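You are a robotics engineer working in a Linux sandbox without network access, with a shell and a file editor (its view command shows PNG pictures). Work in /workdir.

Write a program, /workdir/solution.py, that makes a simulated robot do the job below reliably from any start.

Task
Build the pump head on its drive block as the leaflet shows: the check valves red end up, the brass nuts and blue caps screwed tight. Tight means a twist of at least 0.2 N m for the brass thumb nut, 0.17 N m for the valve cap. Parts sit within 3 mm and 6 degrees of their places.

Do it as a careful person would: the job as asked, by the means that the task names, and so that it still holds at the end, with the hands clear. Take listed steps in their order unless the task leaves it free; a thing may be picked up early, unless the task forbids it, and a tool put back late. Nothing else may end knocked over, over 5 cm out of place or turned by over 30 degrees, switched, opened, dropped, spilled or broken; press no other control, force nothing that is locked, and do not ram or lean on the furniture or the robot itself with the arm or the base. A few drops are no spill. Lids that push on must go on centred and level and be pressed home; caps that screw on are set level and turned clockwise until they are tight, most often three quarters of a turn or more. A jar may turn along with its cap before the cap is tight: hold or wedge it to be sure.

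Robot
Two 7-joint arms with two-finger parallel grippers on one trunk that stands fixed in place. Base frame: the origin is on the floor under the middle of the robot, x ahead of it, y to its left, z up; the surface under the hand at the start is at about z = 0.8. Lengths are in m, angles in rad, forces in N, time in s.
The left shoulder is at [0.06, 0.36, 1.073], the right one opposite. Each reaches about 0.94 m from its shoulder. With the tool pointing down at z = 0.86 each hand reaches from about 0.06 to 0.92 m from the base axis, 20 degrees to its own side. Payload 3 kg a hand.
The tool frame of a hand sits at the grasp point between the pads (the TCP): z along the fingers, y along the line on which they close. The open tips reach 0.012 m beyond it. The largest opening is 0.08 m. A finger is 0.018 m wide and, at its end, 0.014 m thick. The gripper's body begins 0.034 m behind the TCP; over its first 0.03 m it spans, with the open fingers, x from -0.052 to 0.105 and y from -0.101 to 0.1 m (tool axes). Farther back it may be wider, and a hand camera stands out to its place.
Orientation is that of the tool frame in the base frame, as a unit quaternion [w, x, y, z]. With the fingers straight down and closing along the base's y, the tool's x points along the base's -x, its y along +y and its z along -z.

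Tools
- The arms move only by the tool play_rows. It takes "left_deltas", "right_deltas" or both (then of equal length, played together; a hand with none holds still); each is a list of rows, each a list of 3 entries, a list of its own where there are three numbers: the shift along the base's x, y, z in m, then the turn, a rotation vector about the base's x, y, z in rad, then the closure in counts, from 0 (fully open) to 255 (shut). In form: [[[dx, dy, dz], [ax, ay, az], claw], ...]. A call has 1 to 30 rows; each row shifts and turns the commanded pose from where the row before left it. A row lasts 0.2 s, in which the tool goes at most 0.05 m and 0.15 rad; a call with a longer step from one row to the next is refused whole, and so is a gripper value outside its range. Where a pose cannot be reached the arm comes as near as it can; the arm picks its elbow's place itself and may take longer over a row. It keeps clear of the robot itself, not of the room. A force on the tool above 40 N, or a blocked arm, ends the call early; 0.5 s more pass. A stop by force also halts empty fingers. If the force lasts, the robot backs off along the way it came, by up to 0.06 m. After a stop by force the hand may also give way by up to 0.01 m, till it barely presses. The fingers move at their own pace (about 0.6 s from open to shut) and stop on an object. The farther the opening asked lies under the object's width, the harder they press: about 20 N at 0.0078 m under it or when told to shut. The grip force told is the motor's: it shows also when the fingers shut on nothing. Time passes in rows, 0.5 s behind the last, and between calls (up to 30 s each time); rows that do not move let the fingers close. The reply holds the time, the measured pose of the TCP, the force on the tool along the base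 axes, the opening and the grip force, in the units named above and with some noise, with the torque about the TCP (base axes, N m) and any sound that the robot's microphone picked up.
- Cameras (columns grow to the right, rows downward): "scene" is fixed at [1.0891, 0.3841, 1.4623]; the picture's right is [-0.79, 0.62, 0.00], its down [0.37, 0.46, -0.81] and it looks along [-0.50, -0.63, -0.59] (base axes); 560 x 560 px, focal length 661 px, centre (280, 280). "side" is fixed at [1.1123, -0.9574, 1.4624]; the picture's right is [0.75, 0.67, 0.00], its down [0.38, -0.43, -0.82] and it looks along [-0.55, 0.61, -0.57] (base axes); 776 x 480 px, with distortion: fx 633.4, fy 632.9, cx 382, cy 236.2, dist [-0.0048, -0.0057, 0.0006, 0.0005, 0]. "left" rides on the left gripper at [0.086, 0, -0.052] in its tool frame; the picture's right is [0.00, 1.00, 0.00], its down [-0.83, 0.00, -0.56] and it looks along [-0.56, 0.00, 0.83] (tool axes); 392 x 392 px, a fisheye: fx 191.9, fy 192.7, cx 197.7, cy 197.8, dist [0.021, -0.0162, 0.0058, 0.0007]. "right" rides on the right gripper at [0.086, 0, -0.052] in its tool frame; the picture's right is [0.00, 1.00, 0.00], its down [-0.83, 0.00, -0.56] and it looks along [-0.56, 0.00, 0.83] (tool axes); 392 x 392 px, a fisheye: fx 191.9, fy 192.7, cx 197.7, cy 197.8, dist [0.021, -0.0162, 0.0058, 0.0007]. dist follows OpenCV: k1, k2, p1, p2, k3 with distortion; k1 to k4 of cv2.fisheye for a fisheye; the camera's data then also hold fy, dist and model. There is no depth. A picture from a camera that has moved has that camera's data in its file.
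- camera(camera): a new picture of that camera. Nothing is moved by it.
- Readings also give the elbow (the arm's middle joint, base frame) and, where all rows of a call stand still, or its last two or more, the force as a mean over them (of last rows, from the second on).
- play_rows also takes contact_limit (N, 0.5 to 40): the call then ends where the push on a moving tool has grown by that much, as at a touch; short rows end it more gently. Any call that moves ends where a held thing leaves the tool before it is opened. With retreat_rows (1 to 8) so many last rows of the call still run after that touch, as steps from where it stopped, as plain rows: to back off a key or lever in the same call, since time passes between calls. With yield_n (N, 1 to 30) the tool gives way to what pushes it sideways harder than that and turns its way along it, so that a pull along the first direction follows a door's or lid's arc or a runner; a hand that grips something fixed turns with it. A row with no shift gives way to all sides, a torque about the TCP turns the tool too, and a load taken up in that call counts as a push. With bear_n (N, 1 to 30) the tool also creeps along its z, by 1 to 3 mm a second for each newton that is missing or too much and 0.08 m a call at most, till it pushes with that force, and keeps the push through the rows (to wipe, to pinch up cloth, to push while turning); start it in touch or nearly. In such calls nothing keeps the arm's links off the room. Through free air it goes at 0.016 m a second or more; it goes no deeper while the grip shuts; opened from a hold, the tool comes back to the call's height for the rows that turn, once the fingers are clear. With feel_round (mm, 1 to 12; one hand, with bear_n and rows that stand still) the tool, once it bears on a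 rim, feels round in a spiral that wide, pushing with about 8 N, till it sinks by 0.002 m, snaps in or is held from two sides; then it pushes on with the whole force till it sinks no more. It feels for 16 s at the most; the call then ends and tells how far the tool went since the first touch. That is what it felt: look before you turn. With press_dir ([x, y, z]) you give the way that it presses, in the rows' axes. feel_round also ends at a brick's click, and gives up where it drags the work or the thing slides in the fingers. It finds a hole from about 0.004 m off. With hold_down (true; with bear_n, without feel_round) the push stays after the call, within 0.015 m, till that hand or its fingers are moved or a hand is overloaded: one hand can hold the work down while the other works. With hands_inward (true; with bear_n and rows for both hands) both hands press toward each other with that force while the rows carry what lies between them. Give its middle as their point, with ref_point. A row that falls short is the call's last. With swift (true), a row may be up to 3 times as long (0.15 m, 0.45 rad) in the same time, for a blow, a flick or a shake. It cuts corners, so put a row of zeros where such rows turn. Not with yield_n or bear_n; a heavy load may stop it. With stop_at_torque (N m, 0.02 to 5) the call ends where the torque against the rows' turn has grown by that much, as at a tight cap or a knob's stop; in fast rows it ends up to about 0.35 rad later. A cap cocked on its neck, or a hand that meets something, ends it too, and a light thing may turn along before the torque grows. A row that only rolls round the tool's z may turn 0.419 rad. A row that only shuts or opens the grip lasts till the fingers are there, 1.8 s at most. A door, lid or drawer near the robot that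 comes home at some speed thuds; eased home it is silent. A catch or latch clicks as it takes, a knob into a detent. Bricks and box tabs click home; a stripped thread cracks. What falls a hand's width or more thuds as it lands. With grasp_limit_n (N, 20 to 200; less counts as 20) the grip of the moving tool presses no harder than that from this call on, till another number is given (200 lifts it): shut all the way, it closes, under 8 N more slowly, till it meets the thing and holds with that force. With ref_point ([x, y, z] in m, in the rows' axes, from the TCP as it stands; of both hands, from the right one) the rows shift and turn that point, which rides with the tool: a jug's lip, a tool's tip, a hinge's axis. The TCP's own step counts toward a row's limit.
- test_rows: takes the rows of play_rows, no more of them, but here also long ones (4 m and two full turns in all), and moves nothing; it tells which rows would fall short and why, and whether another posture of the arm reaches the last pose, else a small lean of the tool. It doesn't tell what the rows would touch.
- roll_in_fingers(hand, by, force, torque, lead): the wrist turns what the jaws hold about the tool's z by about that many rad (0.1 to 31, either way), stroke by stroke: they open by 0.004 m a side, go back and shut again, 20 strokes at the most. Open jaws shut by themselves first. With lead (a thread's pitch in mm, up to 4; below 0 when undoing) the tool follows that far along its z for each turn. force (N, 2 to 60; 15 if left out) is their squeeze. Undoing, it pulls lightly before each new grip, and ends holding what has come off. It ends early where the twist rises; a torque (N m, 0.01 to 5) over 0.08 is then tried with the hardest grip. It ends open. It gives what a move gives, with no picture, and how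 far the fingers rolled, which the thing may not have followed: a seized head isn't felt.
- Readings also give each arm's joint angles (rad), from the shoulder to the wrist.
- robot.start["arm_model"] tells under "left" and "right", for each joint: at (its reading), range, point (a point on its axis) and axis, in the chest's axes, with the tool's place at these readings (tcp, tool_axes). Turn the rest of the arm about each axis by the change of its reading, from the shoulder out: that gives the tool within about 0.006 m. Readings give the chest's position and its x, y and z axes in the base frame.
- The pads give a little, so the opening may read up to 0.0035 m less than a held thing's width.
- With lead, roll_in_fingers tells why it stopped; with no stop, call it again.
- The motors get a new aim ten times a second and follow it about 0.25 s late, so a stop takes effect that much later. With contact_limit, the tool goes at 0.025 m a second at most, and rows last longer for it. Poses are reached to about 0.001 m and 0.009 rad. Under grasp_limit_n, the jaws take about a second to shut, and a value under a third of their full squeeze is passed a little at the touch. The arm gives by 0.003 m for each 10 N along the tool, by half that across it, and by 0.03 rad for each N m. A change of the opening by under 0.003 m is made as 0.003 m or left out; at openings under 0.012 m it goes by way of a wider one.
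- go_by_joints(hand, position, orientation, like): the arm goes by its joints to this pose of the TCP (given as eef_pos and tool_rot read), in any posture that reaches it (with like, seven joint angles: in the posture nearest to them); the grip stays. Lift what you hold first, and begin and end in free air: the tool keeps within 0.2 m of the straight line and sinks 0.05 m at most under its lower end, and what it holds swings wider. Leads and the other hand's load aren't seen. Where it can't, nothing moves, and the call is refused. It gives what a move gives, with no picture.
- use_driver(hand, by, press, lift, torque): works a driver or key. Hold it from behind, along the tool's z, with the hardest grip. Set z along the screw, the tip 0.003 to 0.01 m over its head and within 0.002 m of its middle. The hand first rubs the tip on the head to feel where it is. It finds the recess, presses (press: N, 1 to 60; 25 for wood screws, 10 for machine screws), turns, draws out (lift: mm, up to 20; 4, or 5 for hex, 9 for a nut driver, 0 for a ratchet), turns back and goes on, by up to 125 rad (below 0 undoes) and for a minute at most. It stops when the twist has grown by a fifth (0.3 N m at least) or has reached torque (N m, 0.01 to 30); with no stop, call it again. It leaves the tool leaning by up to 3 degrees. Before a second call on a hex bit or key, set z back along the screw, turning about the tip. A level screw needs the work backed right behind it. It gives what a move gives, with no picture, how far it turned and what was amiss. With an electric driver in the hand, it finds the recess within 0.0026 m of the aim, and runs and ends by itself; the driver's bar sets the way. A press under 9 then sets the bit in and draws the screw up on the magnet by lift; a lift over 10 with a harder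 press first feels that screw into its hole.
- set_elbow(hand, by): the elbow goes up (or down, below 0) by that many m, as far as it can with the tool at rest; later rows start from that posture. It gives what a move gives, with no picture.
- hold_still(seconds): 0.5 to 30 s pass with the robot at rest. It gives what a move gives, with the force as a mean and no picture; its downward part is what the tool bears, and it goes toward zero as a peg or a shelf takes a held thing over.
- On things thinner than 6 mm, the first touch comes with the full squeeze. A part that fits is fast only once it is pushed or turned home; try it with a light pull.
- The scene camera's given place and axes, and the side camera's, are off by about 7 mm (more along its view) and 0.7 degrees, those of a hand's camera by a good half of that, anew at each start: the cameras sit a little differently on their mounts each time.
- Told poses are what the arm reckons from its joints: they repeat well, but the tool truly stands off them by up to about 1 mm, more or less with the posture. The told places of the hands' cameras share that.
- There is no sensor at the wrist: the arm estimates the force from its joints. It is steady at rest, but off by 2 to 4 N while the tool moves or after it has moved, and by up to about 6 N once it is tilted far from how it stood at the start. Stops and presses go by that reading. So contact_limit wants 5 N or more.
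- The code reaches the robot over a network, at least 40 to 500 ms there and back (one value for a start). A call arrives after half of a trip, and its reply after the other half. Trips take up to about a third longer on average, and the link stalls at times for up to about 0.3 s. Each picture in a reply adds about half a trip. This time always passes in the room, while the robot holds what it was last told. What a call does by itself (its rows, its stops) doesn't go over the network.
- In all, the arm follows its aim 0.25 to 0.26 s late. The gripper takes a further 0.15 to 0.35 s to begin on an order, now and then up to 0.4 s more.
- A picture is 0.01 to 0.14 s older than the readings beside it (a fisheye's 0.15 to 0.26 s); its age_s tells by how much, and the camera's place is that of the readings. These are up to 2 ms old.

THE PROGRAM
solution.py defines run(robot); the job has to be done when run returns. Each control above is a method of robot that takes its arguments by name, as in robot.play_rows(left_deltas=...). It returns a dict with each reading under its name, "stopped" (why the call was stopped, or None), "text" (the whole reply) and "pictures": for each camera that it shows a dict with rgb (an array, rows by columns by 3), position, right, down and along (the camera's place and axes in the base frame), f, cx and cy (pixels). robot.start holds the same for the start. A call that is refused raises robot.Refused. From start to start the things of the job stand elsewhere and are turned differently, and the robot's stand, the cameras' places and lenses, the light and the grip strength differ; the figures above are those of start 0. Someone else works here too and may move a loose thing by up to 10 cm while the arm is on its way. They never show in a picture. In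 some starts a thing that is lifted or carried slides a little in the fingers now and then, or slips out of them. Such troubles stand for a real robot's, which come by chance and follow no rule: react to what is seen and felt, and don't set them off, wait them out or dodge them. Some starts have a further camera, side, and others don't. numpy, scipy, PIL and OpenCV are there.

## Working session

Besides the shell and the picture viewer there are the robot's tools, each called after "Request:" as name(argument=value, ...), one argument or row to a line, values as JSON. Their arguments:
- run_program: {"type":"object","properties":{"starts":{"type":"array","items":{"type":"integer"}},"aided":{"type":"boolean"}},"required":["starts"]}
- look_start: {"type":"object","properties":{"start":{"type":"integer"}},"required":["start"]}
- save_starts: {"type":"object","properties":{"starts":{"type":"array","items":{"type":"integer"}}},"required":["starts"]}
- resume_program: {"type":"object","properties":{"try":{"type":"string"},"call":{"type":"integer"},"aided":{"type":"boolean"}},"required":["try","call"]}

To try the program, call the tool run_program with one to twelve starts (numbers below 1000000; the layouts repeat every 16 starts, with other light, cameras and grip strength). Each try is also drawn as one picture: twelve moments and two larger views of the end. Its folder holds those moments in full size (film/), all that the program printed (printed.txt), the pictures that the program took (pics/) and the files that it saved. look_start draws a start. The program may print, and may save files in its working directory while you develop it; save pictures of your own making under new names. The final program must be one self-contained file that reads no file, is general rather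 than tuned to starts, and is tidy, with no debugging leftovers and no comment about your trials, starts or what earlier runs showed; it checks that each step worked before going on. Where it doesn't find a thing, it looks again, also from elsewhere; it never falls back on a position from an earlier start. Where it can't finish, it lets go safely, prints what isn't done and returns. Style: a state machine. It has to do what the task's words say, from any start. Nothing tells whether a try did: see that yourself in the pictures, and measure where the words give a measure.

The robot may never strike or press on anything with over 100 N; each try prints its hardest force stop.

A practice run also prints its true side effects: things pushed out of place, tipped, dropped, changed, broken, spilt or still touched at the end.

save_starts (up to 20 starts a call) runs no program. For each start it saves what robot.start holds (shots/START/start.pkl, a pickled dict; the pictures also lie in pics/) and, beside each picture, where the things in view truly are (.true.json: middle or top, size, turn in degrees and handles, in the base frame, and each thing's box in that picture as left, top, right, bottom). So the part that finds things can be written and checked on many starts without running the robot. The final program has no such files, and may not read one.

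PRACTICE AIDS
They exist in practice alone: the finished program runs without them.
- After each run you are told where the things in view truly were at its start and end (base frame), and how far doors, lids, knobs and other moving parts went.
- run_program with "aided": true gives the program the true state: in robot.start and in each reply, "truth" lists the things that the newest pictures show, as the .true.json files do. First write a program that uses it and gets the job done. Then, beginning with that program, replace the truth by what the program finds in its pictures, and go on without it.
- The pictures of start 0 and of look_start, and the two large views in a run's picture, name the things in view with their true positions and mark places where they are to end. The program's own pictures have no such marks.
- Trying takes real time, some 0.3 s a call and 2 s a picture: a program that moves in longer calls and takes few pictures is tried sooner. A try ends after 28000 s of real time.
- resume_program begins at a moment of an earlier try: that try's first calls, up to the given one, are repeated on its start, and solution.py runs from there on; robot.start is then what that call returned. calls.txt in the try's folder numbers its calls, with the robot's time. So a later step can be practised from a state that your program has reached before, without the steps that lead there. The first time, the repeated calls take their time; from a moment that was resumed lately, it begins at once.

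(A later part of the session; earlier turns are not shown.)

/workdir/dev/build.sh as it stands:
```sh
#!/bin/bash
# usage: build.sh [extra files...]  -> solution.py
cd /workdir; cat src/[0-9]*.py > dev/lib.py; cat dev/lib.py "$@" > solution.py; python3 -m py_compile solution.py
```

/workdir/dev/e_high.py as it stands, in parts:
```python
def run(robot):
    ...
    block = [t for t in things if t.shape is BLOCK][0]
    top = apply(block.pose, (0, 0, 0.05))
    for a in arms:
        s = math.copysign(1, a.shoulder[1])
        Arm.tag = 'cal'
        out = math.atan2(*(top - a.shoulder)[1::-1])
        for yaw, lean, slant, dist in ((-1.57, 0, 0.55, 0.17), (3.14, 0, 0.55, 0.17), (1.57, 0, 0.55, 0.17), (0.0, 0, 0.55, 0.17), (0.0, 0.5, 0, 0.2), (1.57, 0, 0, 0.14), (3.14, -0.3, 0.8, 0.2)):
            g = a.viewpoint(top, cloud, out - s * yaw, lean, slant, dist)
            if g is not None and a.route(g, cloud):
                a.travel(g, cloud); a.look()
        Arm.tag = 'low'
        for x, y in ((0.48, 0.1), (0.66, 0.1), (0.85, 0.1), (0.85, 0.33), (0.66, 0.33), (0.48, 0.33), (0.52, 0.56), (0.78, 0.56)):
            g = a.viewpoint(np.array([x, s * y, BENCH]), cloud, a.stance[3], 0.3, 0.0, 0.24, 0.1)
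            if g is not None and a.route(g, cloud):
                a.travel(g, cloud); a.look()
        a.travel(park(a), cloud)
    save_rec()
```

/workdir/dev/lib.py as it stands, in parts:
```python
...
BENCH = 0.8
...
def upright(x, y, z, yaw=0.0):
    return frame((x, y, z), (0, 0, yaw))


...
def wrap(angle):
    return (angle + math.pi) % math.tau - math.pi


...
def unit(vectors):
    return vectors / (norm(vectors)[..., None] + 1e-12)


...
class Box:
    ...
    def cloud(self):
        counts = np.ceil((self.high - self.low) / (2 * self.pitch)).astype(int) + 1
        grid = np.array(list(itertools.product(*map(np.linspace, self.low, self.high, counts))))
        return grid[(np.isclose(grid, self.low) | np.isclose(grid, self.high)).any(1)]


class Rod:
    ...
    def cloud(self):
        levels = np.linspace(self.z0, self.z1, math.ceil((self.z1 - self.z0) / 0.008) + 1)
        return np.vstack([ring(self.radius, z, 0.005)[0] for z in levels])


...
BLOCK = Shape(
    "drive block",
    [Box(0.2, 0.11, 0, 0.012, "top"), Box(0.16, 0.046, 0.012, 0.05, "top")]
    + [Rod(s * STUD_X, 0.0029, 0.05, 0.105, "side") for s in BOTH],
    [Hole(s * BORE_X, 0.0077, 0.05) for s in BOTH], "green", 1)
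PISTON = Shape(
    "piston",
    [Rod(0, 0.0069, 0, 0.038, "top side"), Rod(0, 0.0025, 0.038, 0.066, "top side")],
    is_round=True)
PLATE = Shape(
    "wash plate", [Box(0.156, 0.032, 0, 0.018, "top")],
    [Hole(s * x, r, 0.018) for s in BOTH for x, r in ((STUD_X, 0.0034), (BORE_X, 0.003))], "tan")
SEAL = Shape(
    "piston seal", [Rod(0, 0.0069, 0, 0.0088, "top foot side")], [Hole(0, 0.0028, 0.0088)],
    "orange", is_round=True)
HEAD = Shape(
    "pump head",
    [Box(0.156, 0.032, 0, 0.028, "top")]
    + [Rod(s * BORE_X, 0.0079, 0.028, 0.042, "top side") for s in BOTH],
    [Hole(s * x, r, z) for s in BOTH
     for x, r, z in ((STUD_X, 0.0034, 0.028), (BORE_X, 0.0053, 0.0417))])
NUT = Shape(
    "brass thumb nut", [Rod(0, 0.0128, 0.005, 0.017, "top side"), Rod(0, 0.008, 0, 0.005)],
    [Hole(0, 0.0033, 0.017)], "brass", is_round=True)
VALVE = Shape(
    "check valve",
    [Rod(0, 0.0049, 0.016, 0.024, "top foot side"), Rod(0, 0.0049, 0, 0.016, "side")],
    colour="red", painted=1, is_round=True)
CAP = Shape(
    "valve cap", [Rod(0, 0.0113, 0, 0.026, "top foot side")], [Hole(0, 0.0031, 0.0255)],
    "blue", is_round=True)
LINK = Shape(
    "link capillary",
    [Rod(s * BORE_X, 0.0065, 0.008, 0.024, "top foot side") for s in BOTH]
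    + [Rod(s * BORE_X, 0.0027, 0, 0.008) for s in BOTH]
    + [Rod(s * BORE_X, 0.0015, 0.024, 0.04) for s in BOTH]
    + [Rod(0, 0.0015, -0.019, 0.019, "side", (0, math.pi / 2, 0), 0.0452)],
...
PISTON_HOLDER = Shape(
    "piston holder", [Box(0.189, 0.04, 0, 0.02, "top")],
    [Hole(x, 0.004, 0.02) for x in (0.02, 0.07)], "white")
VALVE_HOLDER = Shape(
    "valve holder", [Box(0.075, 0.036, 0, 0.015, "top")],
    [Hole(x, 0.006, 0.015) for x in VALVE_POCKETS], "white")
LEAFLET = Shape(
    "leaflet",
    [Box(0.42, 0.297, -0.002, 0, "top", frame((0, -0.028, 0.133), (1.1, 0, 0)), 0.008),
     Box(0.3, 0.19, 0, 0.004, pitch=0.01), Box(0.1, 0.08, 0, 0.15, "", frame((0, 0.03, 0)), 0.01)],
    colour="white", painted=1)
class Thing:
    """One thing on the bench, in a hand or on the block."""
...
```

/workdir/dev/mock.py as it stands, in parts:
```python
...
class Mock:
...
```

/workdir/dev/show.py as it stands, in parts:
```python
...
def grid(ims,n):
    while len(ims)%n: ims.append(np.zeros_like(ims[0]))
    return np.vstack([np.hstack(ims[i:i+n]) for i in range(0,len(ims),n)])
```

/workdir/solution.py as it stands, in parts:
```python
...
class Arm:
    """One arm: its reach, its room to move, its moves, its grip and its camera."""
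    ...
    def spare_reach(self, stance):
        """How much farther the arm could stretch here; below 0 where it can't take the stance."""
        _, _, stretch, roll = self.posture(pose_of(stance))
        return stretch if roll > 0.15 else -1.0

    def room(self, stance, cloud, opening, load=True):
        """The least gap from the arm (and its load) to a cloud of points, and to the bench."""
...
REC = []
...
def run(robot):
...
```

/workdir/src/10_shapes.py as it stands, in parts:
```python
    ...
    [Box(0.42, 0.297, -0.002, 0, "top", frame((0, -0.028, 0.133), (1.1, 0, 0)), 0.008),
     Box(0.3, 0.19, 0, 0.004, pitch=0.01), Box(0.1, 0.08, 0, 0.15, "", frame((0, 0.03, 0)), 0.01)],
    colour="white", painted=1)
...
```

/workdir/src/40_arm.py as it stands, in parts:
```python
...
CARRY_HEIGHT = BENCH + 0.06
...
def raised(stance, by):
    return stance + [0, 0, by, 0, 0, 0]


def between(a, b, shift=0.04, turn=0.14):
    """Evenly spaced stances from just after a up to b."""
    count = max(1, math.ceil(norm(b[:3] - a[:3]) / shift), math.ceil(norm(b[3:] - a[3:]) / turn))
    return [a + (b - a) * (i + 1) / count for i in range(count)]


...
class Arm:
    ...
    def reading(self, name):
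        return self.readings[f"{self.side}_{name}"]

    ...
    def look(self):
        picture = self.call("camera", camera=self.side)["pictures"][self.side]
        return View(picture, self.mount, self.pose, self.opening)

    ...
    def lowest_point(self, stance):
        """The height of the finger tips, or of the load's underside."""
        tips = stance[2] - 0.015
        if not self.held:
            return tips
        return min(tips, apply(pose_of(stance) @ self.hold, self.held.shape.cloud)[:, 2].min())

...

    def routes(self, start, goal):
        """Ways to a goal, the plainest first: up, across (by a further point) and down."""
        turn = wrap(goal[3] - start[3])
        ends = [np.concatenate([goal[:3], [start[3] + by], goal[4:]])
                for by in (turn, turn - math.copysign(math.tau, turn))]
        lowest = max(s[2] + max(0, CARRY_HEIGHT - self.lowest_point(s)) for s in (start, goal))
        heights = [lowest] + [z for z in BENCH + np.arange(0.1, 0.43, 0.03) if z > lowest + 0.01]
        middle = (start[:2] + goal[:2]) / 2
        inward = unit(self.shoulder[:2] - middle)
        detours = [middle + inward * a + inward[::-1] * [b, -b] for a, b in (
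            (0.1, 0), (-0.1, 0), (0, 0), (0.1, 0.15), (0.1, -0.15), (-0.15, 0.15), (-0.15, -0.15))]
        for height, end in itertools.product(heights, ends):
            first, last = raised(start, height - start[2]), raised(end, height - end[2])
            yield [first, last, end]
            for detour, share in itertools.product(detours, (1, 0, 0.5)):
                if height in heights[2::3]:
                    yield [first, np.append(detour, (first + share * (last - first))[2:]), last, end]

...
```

View /workdir/start0/pics/000_scene.png

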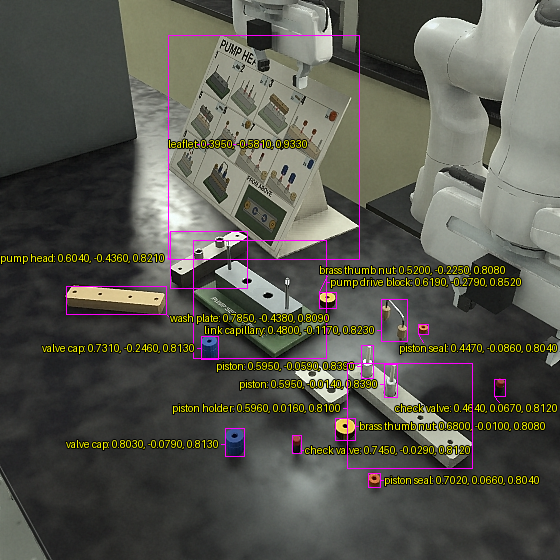

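View /workdir/start0/pics/000_side.png

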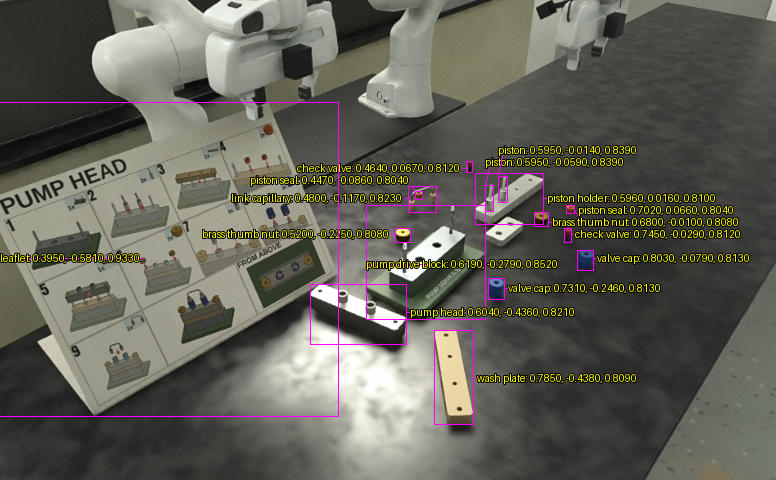

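```bash
cd /workdir && cat > /tmp/lay.py <<'E'
import json,glob,pickle,numpy as np
for n in range(16):
    d={}
    for f in glob.glob(f'shots/{n}/pics/*.true.json'):
        for t in json.load(open(f))['things']:
            d[(t['name'],round(t['centre'][0],2),round(t['centre'][1],2))]=t
    s=pickle.load(open(f'shots/{n}/start.pkl','rb'))
    ab={'pump drive block':'BLK','wash plate':'PL','pump head':'HD','piston':'p','piston seal':'s','check valve':'v','link capillary':'LK','brass thumb nut':'n','valve cap':'c','leaflet':'LF','piston holder':'PH','check valve holder':'VH'}
    print(n,list(s['pictures']),np.round(s['left_eef_pos'],2),np.round(s['right_eef_pos'],2))
    print('   ',' '.join(f"{ab.get(k[0],k[0])}({k[1]:.2f},{k[2]:.2f}"+(f",{t['yaw']:.0f}" if ab.get(k[0],'X')[0].isupper() else '')+")" for k,t in sorted(d.items()) if k[0]!='piston'))
E
python3 /tmp/lay.py
```

```text
0 ['scene', 'right', 'left', 'side'] [0.64 0.15 1.07] [ 0.46 -0.42  1.12]
    n(0.52,-0.23) n(0.68,-0.01) v(0.46,0.07) v(0.74,-0.03) LF(0.40,-0.58,86) LK(0.48,-0.12,-107) PH(0.60,0.02,89) s(0.45,-0.09) s(0.70,0.07) BLK(0.62,-0.28,94) HD(0.60,-0.44,10) c(0.73,-0.25) c(0.80,-0.08) PL(0.79,-0.44,-46)
1 ['scene', 'right', 'left', 'side'] [0.51 0.09 1.15] [ 0.6  -0.33  1.14]
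    n(0.61,-0.04) n(0.73,-0.11) v(0.55,0.20) v(0.83,-0.14) LF(0.43,-0.41,89) LK(0.67,0.13,-164) PH(0.49,-0.03,124) s(0.90,0.04) s(0.93,-0.23) BLK(0.67,-0.30,-67) HD(0.61,-0.53,67) c(0.83,-0.22) c(0.90,0.14) PL(0.82,-0.37,91)
2 ['scene', 'right', 'left', 'side'] [0.48 0.03 1.1 ] [ 0.47 -0.38  1.08]
    n(0.58,-0.45) n(0.77,-0.37) v(0.61,0.04) v(0.79,-0.20) LF(0.42,-0.48,89) LK(0.60,0.13,13) PH(0.54,-0.05,97) s(0.57,-0.27) s(0.75,-0.03) BLK(0.66,-0.31,89) HD(0.61,-0.62,-66) c(0.78,-0.44) c(0.82,-0.13) PL(0.94,-0.44,89)
3 ['scene', 'right', 'left', 'side'] [0.66 0.19 1.09] [ 0.55 -0.27  1.09]
    n(0.48,-0.13) n(0.86,-0.19) v(0.79,-0.03) v(0.85,0.06) LF(0.43,-0.37,90) LK(0.67,0.14,5) PH(0.59,0.06,81) s(0.73,0.18) s(0.89,-0.02) BLK(0.65,-0.19,108) HD(0.63,-0.48,53) c(0.78,-0.10) c(0.80,-0.26) PL(0.93,-0.28,15)
4 ['scene', 'right', 'left', 'side'] [0.62 0.11 1.06] [ 0.41 -0.33  1.11]
    n(0.75,-0.14) n(0.83,-0.18) v(0.50,0.05) v(0.67,-0.20) LF(0.38,-0.51,90) LK(0.66,0.11,-92) PH(0.56,0.00,86) s(0.47,-0.17) s(0.74,0.09) BLK(0.56,-0.26,-91) HD(0.65,-0.56,23) c(0.45,-0.23) c(0.47,-0.04) PL(0.82,-0.32,-161)
5 ['scene', 'right', 'left', 'side'] [0.6  0.22 1.07] [ 0.46 -0.23  1.08]
    n(0.55,-0.11) n(0.77,-0.01) v(0.73,0.12) v(0.77,-0.09) LF(0.43,-0.42,94) LK(0.85,0.06,71) PH(0.65,0.10,91) s(0.55,0.08) s(0.77,0.21) BLK(0.67,-0.13,90) HD(0.61,-0.40,108) c(0.79,-0.15) c(0.82,-0.07) PL(0.81,-0.45,177)
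6 ['scene', 'right', 'left', 'side'] [0.48 0.26 1.13] [ 0.62 -0.21  1.1 ]
    n(0.45,0.08) n(0.51,0.14) v(0.58,0.09) v(0.63,-0.27) VH(0.70,-0.06,-90) LK(0.53,-0.09,158) PH(0.78,-0.12,-90) s(0.56,-0.17) s(0.86,-0.19) BLK(0.72,0.13,-90) HD(0.60,0.34,-115) c(0.53,0.05) c(0.82,0.05) PL(0.76,0.41,8)
7 ['scene', 'right', 'left', 'side'] [0.53 0.18 1.09] [ 0.48 -0.29  1.09]
    n(0.57,-0.19) n(0.75,-0.07) v(0.59,-0.10) v(0.91,-0.09) LF(0.44,-0.52,90) LK(0.75,-0.02,4) PH(0.54,0.02,93) s(0.58,-0.15) s(0.61,0.00) BLK(0.73,-0.25,-166) HD(0.68,-0.47,58) c(0.40,0.03) c(0.63,0.06) PL(0.64,-0.62,-154)
8 ['scene', 'right', 'left', 'side'] [0.52 0.18 1.13] [ 0.46 -0.24  1.16]
    n(0.76,-0.04) n(0.84,-0.02) v(0.46,0.14) v(0.69,0.15) LF(0.36,-0.40,89) LK(0.67,0.23,-52) PH(0.58,0.12,93) s(0.59,-0.02) s(0.80,-0.10) BLK(0.59,-0.17,53) HD(0.82,-0.23,123) c(0.72,-0.10) c(0.78,0.07) PL(0.64,-0.49,-42)
9 ['scene', 'right', 'left', 'side'] [0.57 0.16 1.1 ] [ 0.58 -0.33  1.09]
    n(0.56,-0.21) n(0.92,-0.18) v(0.66,-0.40) v(0.87,0.02) LF(0.43,-0.43,90) LK(0.69,0.07,-15) PH(0.60,0.03,95) s(0.54,-0.06) s(0.85,0.14) BLK(0.71,-0.23,-116) HD(0.66,-0.54,84) c(0.52,-0.01) c(0.56,-0.10) PL(0.59,-0.46,-97)
10 ['scene', 'right', 'left', 'side'] [0.53 0.13 1.11] [ 0.53 -0.36  1.16]
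    n(0.57,-0.48) n(0.74,-0.08) v(0.47,-0.09) v(0.49,0.03) LF(0.38,-0.42,93) LK(0.51,-0.17,11) PH(0.56,0.00,98) s(0.53,-0.12) s(0.73,-0.01) BLK(0.69,-0.20,176) HD(0.67,-0.47,71) c(0.72,-0.33) c(0.86,-0.25) PL(0.80,-0.47,-56)
11 ['scene', 'right', 'left', 'side'] [0.67 0.18 1.1 ] [ 0.58 -0.38  1.13]
    n(0.64,-0.23) n(0.67,-0.34) v(0.73,-0.10) v(0.74,0.03) LF(0.42,-0.41,89) LK(0.88,-0.04,-42) PH(0.61,0.11,97) s(0.68,0.20) s(0.79,-0.04) BLK(0.54,-0.11,4) HD(0.83,-0.11,-179) c(0.48,0.10) c(0.69,-0.11) PL(0.80,-0.20,156)
12 ['scene', 'right', 'left', 'side'] [0.65 0.17 1.15] [ 0.57 -0.35  1.13]
    n(0.73,-0.38) n(0.76,-0.32) v(0.68,0.11) v(0.81,-0.10) LF(0.41,-0.41,91) LK(0.55,0.06,167) PH(0.61,0.08,90) s(0.53,-0.09) s(0.76,0.06) BLK(0.68,-0.17,-65) HD(0.63,-0.50,15) c(0.87,-0.13) c(0.93,-0.30) PL(0.88,-0.43,9)
13 ['scene', 'right', 'left', 'side'] [0.53 0.23 1.11] [ 0.58 -0.22  1.13]
    n(0.51,-0.38) n(0.55,-0.33) v(0.44,0.16) v(0.53,0.17) LF(0.36,-0.32,90) LK(0.68,0.26,-51) PH(0.58,0.16,94) s(0.50,0.20) s(0.74,0.27) BLK(0.60,-0.09,142) HD(0.68,-0.37,90) c(0.79,-0.05) c(0.86,0.17) PL(0.70,-0.24,9)
14 ['scene', 'right', 'left', 'side'] [0.48 0.04 1.13] [ 0.51 -0.36  1.13]
    n(0.55,-0.38) n(0.83,-0.30) v(0.72,0.14) v(0.86,-0.12) LF(0.42,-0.41,90) LK(0.67,0.00,-96) PH(0.61,0.03,90) s(0.43,-0.02) s(0.53,-0.01) BLK(0.68,-0.24,105) HD(0.62,-0.56,-83) c(0.82,-0.08) c(0.83,-0.26) PL(0.73,-0.47,-50)
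15 ['scene', 'right', 'left', 'side'] [0.33 0.05 1.13] [ 0.53 -0.35  1.13]
    n(0.79,-0.23) n(0.90,-0.53) v(0.74,-0.12) v(0.74,0.10) LF(0.42,-0.48,91) LK(0.55,-0.11,156) PH(0.58,0.02,61) s(0.49,-0.22) s(0.80,0.08) BLK(0.79,-0.38,-26) HD(0.62,-0.28,-94) c(0.88,-0.18) c(0.92,-0.06) PL(0.61,-0.59,107)
```

```bash
cd /workdir && cat > /tmp/dbg.py <<'E'
import sys,runpy,os,numpy as np
sys.path.insert(0,'/workdir/dev')
from mock import Mock
np.set_printoptions(precision=3,suppress=True)
os.makedirs('/tmp/mock',exist_ok=True); os.chdir('/tmp/mock')
import importlib.util
spec=importlib.util.spec_from_file_location('sol','/workdir/solution.py'); S=importlib.util.module_from_spec(spec); spec.loader.exec_module(S)
tr=S.Arm.travel
def travel(self,goal,cloud):
    try: tr(self,goal,cloud)
    except S.Trouble:
        print('from',self.stance,'to',goal, self.spare_reach(self.stance), self.spare_reach(goal), self.room(self.stance,cloud,.08), self.room(goal,cloud,.08))
        raise
S.Arm.travel=travel
for n in map(int,sys.argv[1:]):
    try: S.run(Mock(n)); print(n,'ok',len(S.REC))
    except S.Trouble as e: print(n,e)
    S.REC.clear()
E
time python3 /tmp/dbg.py 0 1 6 7 15
```

```text
from [ 0.772 -0.627  0.965  1.451  0.3    0.   ] to [ 0.4   -0.52   1.18   3.142  0.     0.   ] 0.022523815861219765 0.1659331108791312 (np.float64(0.05), np.float64(0.15057718091847105)) (np.float64(0.05), np.float64(0.3680000000000001))
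0 the right arm has no clear way
from [ 0.763  0.625  0.965 -1.309  0.3    0.   ] to [0.4   0.52  1.18  3.142 0.    0.   ] 0.04057993722419739 0.16599062702993234 (np.float64(0.05), np.float64(0.15057718091847105)) (np.float64(0.05), np.float64(0.3680000000000001))
1 the left arm has no clear way
6 ok 32
from [ 0.763  0.625  0.965 -1.309  0.3    0.   ] to [0.4   0.52  1.18  3.142 0.    0.   ] 0.04051493534366368 0.16590799026710845 (np.float64(0.05), np.float64(0.15057718091847105)) (np.float64(0.05), np.float64(0.3680000000000001))
7 the left arm has no clear way
from [ 0.763  0.625  0.965 -1.309  0.3    0.   ] to [0.4   0.52  1.18  3.142 0.    0.   ] 0.04076999393313874 0.16579465970875074 (np.float64(0.05), np.float64(0.15057718091847105)) (np.float64(0.05), np.float64(0.3680000000000001))
15 the left arm has no clear way
real	0m9.210s
user	0m8.931s
sys	0m0.329s
```

```bash
cd /workdir && python3 - <<'E'
import re
s=open('src/40_arm.py').read()
a=s.index('    def routes(self'); b=s.index('    def travel(self')
new='''    def lifted(self, stance, height):
        """The stance raised to carry its load over the bench, and on to a height if in reach."""
        stance = raised(stance, max(0.0, CARRY_HEIGHT - self.lowest_point(stance)))
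        while stance[2] < height and self.spare_reach(raised(stance, 0.01)) > 0.002:
            stance = raised(stance, 0.01)
        return stance

    def routes(self, start, goal):
        """Ways to a goal, the plainest first: up, across (perhaps by a further point) and down."""
        turn = wrap(goal[3] - start[3])
        middle = (start[:2] + goal[:2]) / 2
        inward = unit(self.shoulder[:2] - middle)
        detours = [middle + inward * a + inward[::-1] * [b, -b] for a, b in (
            (0, 0), (0.1, 0), (-0.1, 0), (0.1, 0.15), (0.1, -0.15), (-0.15, 0.15), (-0.15, -0.15))]
        for height in BENCH + np.array([0, 0.1, 0.13, 0.16, 0.2, 0.25, 0.3, 0.35, 0.4]):
            ends = [(self.lifted(start, height), self.lifted(end, height), end) for end in (
                goal + [0, 0, 0, start[3] + by - goal[3], 0, 0]
                for by in (turn, turn - math.copysign(math.tau, turn)))]
            yield from ends
            if height > BENCH + 0.15:
                for (first, last, end), detour, share in itertools.product(ends, detours, (1, 0, 0.5)):
                    turned = (first + share * (last - first))[3:]
                    yield first, np.concatenate([detour, [height], turned]), last, end

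    def route(self, goal, cloud, start=None):
        """A way to the goal that is within reach and clear of the cloud, or None."""
        start = self.stance if start is None else start
        for first, *further, end in self.routes(start, goal):
            across = [first] + [s for a, b in zip([first] + further, further) for s in between(a, b, 0.02, 0.1)]
            upward = between(start, first, 0.02)[1:] + between(across[-1], end, 0.02)
            if (all(self.spare_reach(s) > 0.001 for s in across + upward)
                    and all(min(self.room(s, cloud, self.opening)) > 0.01 for s in across)
                    and all(self.room(s, cloud, self.opening, False)[0] > 0 for s in upward)):
                return [start, first] + further + [end]
        return None

'''
open('src/40_arm.py','w').write(s[:a]+new+s[b:])
E
dev/build.sh dev/rec.py dev/e_high.py; time python3 /tmp/dbg.py 0 1 2 3 4 5 6 7 8 9 10 11 12 13 14 15
```

```text
0 ok 38
1 ok 37
2 ok 37
3 ok 38
4 ok 38
5 ok 38
6 ok 37
7 ok 38
8 ok 38
9 ok 38
10 ok 37
11 ok 38
12 ok 38
13 ok 33
14 ok 38
15 ok 38
real	0m58.429s
user	0m57.523s
sys	0m1.046s
```

```bash
cd /workdir && cat > /tmp/leaf.py <<'E'
import sys,pickle,json,glob,cv2,numpy as np,math
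sys.path.insert(0,'dev'); from lib import *; from show import grid
ims=[]
for n,cam in((0,'scene'),(8,'side'),(13,'scene'),(6,'side')):
    s=pickle.load(open(f'shots/{n}/start.pkl','rb')); p=s['pictures'][cam]
    T=[t for f in glob.glob(f'shots/{n}/pics/*.true.json') for t in json.load(open(f))['things'] if t['name']=='leaflet']
    im=np.ascontiguousarray(p['rgb'][...,::-1]).copy()
    if T:
        t=T[0]; print(n,t)
        P=Thing(LEAFLET,upright(*t['centre'][:2],.8,math.radians(t['yaw']))).cloud()[::7]
        L=(P-p['position'])@np.array([p['right'],p['down'],p['along']]).T
        for u,v in L[:,:2]/L[:,2:]*p['f']+[p['cx'],p['cy']]: cv2.circle(im,(int(u),int(v)),1,(0,0,255),-1)
    c=np.zeros((560,776,3),np.uint8); c[:im.shape[0],:im.shape[1]]=im; ims.append(c)
cv2.imwrite('v/a.png',grid(ims,2))
E
python3 /tmp/leaf.py
```

```text
0 {'name': 'leaflet', 'centre': [0.395, -0.581, 0.933], 'size': [0.42, 0.193, 0.265], 'yaw': 86.0, 'tilt': 0, 'foot_top_z': [0.8, 1.065], 'box': [-13, 102, 338, 416]}
8 {'name': 'leaflet', 'centre': [0.365, -0.398, 0.933], 'size': [0.42, 0.193, 0.265], 'yaw': 89.0, 'tilt': 0, 'foot_top_z': [0.8, 1.065], 'box': [23, 104, 311, 354]}
13 {'name': 'leaflet', 'centre': [0.365, -0.315, 0.933], 'size': [0.42, 0.193, 0.265], 'yaw': 90.0, 'tilt': 0, 'foot_top_z': [0.8, 1.065], 'box': [-13, 109, 303, 367]}
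```

View /workdir/v/a.png

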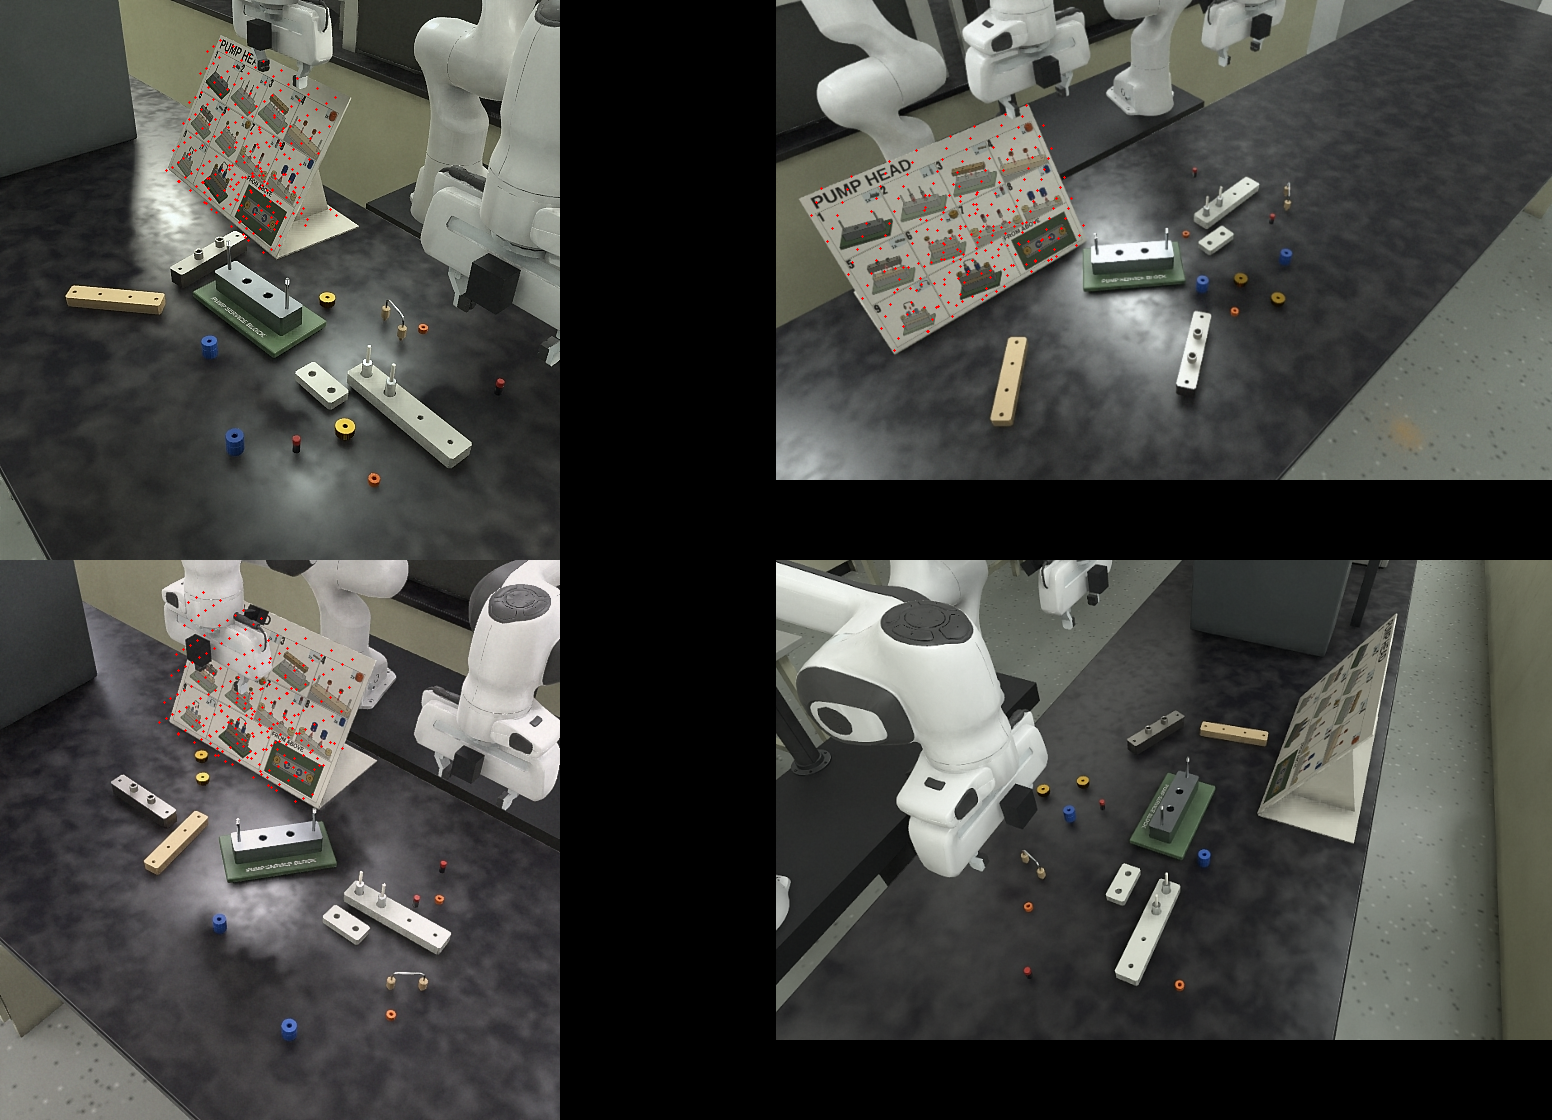

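```bash
cd /workdir && sed -i 's/Box(0.3, 0.19, 0, 0.004, pitch=0.01), Box(0.1, 0.08, 0, 0.15, "", frame((0, 0.03, 0)), 0.01)\]/Box(0.42, 0.193, 0, 0.004, pitch=0.01), Box(0.26, 0.08, 0, 0.15, "", frame((0, 0.02, 0)), 0.01)]/' src/10_shapes.py && dev/build.sh dev/rec.py dev/e_high.py && python3 /tmp/dbg.py 0 13
```

```text
0 ok 38
13 ok 33
```

Request:
run_program(
  starts=[0,6],
  aided=true,
)

```text
start 0: the program crashed; ended at 124 s after 67 calls; force stops 0; side effects: none; picture: runs/007_start0/film.png
truly, at the start (base frame, m): pump drive block middle [0.619, -0.279, 0.852], turned 94.0 degrees; wash plate middle [0.785, -0.438, 0.809], turned -46.0 degrees; pump head middle [0.604, -0.436, 0.821], turned 10.0 degrees; piston middle [0.595, -0.059, 0.839], turned 89.0 degrees; piston seal middle [0.702, 0.066, 0.804], turned -74.0 degrees; check valve middle [0.745, -0.029, 0.812], turned -171.0 degrees; piston middle [0.595, -0.014, 0.839], turned 89.0 degrees; piston seal middle [0.447, -0.086, 0.804], turned -173.0 degrees; check valve middle [0.464, 0.067, 0.812], turned -112.0 degrees; link capillary middle [0.48, -0.117, 0.823], turned -107.0 degrees; brass thumb nut middle [0.68, -0.01, 0.808], turned -44.0 degrees; valve cap middle [0.731, -0.246, 0.813], turned -17.0 degrees; brass thumb nut middle [0.52, -0.225, 0.808], turned -12.0 degrees; valve cap middle [0.803, -0.079, 0.813], turned -148.0 degrees; leaflet middle [0.395, -0.581, 0.933], turned 86.0 degrees; piston holder middle [0.596, 0.016, 0.81], turned 89.0 degrees
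truly, at the end (base frame, m): pump drive block middle [0.619, -0.279, 0.852], turned 94.0 degrees; wash plate middle [0.785, -0.438, 0.809], turned -46.0 degrees; pump head middle [0.604, -0.436, 0.821], turned 10.0 degrees; piston middle [0.595, -0.059, 0.839], turned 89.0 degrees; piston seal middle [0.702, 0.066, 0.804], turned -74.0 degrees; check valve middle [0.745, -0.029, 0.812], turned -171.0 degrees; piston middle [0.595, -0.014, 0.839], turned 89.0 degrees; piston seal middle [0.447, -0.086, 0.804], turned -173.0 degrees; check valve middle [0.464, 0.067, 0.812], turned -112.0 degrees; link capillary middle [0.48, -0.117, 0.823], turned -107.0 degrees; brass thumb nut middle [0.68, -0.01, 0.808], turned -44.0 degrees; valve cap middle [0.731, -0.246, 0.813], turned -17.0 degrees; brass thumb nut middle [0.52, -0.225, 0.808], turned -12.0 degrees; valve cap middle [0.803, -0.079, 0.813], turned -148.0 degrees; check valve holder middle [0.65, -0.09, 0.807], turned 90.0 degrees; piston holder middle [0.596, 0.016, 0.81], turned 89.0 degrees
Traceback (most recent call last):
  File "solution.py", line 804, in run
    a.travel(g, cloud); a.look()
    ~~~~~~~~^^^^^^^^^^
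  File "solution.py", line 733, in travel
    raise Trouble(f"the {self.side} arm fell short")
<run_path>.Trouble: the right arm fell short

start 6: the program ran to its end; ended at 146 s after 85 calls; force stops 0; side effects: none; picture: runs/007_start6/film.png
truly, at the start (base frame, m): pump drive block middle [0.724, 0.131, 0.852], turned -90.0 degrees; wash plate middle [0.763, 0.414, 0.809], turned 8.0 degrees; pump head middle [0.596, 0.345, 0.821], turned -115.0 degrees; piston middle [0.779, -0.05, 0.839], turned -90.0 degrees; piston seal middle [0.565, -0.165, 0.804], turned -60.0 degrees; check valve middle [0.58, 0.094, 0.812], turned 138.0 degrees; piston middle [0.779, -0.095, 0.839], turned -90.0 degrees; piston seal middle [0.859, -0.194, 0.804], turned -153.0 degrees; check valve middle [0.632, -0.27, 0.812], turned -57.0 degrees; link capillary middle [0.531, -0.091, 0.823], turned 158.0 degrees; brass thumb nut middle [0.448, 0.083, 0.808], turned 107.0 degrees; valve cap middle [0.816, 0.046, 0.813], turned 86.0 degrees; brass thumb nut middle [0.513, 0.136, 0.808], turned 174.0 degrees; valve cap middle [0.531, 0.046, 0.813], turned 118.0 degrees; check valve holder middle [0.7, -0.06, 0.807], turned -90.0 degrees; piston holder middle [0.779, -0.125, 0.81], turned -90.0 degrees
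truly, at the end (base frame, m): pump drive block middle [0.724, 0.131, 0.852], turned -90.0 degrees; wash plate middle [0.763, 0.414, 0.809], turned 8.0 degrees; pump head middle [0.596, 0.345, 0.821], turned -115.0 degrees; piston middle [0.779, -0.05, 0.839], turned -90.0 degrees; piston seal middle [0.565, -0.165, 0.804], turned -60.0 degrees; check valve middle [0.58, 0.094, 0.812], turned 138.0 degrees; piston middle [0.779, -0.095, 0.839], turned -90.0 degrees; piston seal middle [0.859, -0.194, 0.804], turned -153.0 degrees; check valve middle [0.632, -0.27, 0.812], turned -57.0 degrees; link capillary middle [0.531, -0.091, 0.823], turned 158.0 degrees; brass thumb nut middle [0.448, 0.083, 0.808], turned 107.0 degrees; valve cap middle [0.816, 0.046, 0.813], turned 86.0 degrees; brass thumb nut middle [0.513, 0.136, 0.808], turned 174.0 degrees; valve cap middle [0.531, 0.046, 0.813], turned 118.0 degrees
```

```bash
cd /workdir && tail -n 6 runs/007_start0/calls.txt | cut -c1-700; ls runs/007_start0 runs/007_start0/pics | head -20; du -sh runs/007_start6; df -h . | tail -1
```

```text
62 114.2 s play_rows
63 114.4 s camera
64 119.5 s play_rows
65 119.7 s camera
66 121.0 s play_rows
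67 124.3 s play_rows
runs/007_start0:
calls.txt
film
film.png
pics
printed.txt
solution.py

runs/007_start0/pics:
000_left.json
000_left.png
000_right.json
000_right.png
000_scene.json
000_scene.png
000_side.json
000_side.png
007_left.json
007_left.png
010_left.json
29M	runs/007_start6
/dev/vda        252G  1.6G   80G   2% /
```

```bash
cd /workdir && cat > dev/rec.py <<'E'


import pickle, traceback
np.set_printoptions(precision=4, suppress=True, linewidth=160)
REC, CALLS = [], []
_look, _call = Arm.look, Arm.call
def _rec_call(self, control, **arguments):
    reply = _call(self, control, **arguments)
    CALLS.append(dict(side=self.side, control=control, args=arguments, aim=self.aim.copy(), pose=self.pose,
                      reply={k: v for k, v in reply.items() if k not in ('pictures',)}, tag=getattr(Arm, 'tag', '')))
    if control == 'camera':
        REC.append(dict(side=self.side, picture=reply["pictures"][self.side], tool=self.pose, opening=self.opening, tag=getattr(Arm, 'tag', ''),
                    truth=reply.get('truth'), mount=self.mount.error.copy(), time=self.readings['time_s'], call=len(CALLS),
                    held=(self.held.shape.name, self.hold.copy()) if self.held else None,
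                    q=self.reading('joint angles'), elbow=self.reading('elbow')))
    return reply
def _rec_look(self, *a, **k):
    view = _look(self, *a, **k); view.index = len(REC) - 1
    return view
Arm.look, Arm.call = _rec_look, _rec_call
def save_rec():
    pickle.dump(REC, open('rec.pkl', 'wb')); pickle.dump(CALLS, open('calls.pkl', 'wb'))

SHAPES = {'pump drive block': BLOCK, 'wash plate': PLATE, 'pump head': HEAD, 'piston': PISTON, 'piston seal': SEAL, 'check valve': VALVE,
          'link capillary': LINK, 'brass thumb nut': NUT, 'valve cap': CAP, 'leaflet': LEAFLET, 'piston holder': PISTON_HOLDER, 'check valve holder': VALVE_HOLDER}
def true_things(lists):
    out = {}
    for L in lists:
        for t in L or []:
            if t['name'] in SHAPES:
                out[(t['name'], round(t['centre'][0], 2), round(t['centre'][1], 2))] = Thing(SHAPES[t['name']], upright(*t['centre'][:2], t['foot_top_z'][0], math.radians(t['yaw'])))
    return list(out.values())
E
cat > dev/tail.py <<'E'


_run = run
def run(robot):
    try:
        _run(robot)
    finally:
        save_rec()
E
python3 - <<'E'
s=open('/workdir/dev/e_high.py').read()
s=s.replace("""            if g is not None and a.route(g, cloud):
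                a.travel(g, cloud); a.look()""","""            if g is not None and a.route(g, cloud):
                try: a.travel(g, cloud)
                except Trouble as e: print(e, len(CALLS), g, a.stance, a.reading('joint angles'), CALLS[-1]['reply']['text'][-200:])
                a.look()""").replace("    save_rec()\n","")
open('/workdir/dev/e_high.py','w').write(s)
E
dev/build.sh dev/rec.py dev/e_high.py dev/tail.py && python3 /tmp/dbg.py 0
```

```text
0 ok 38
```

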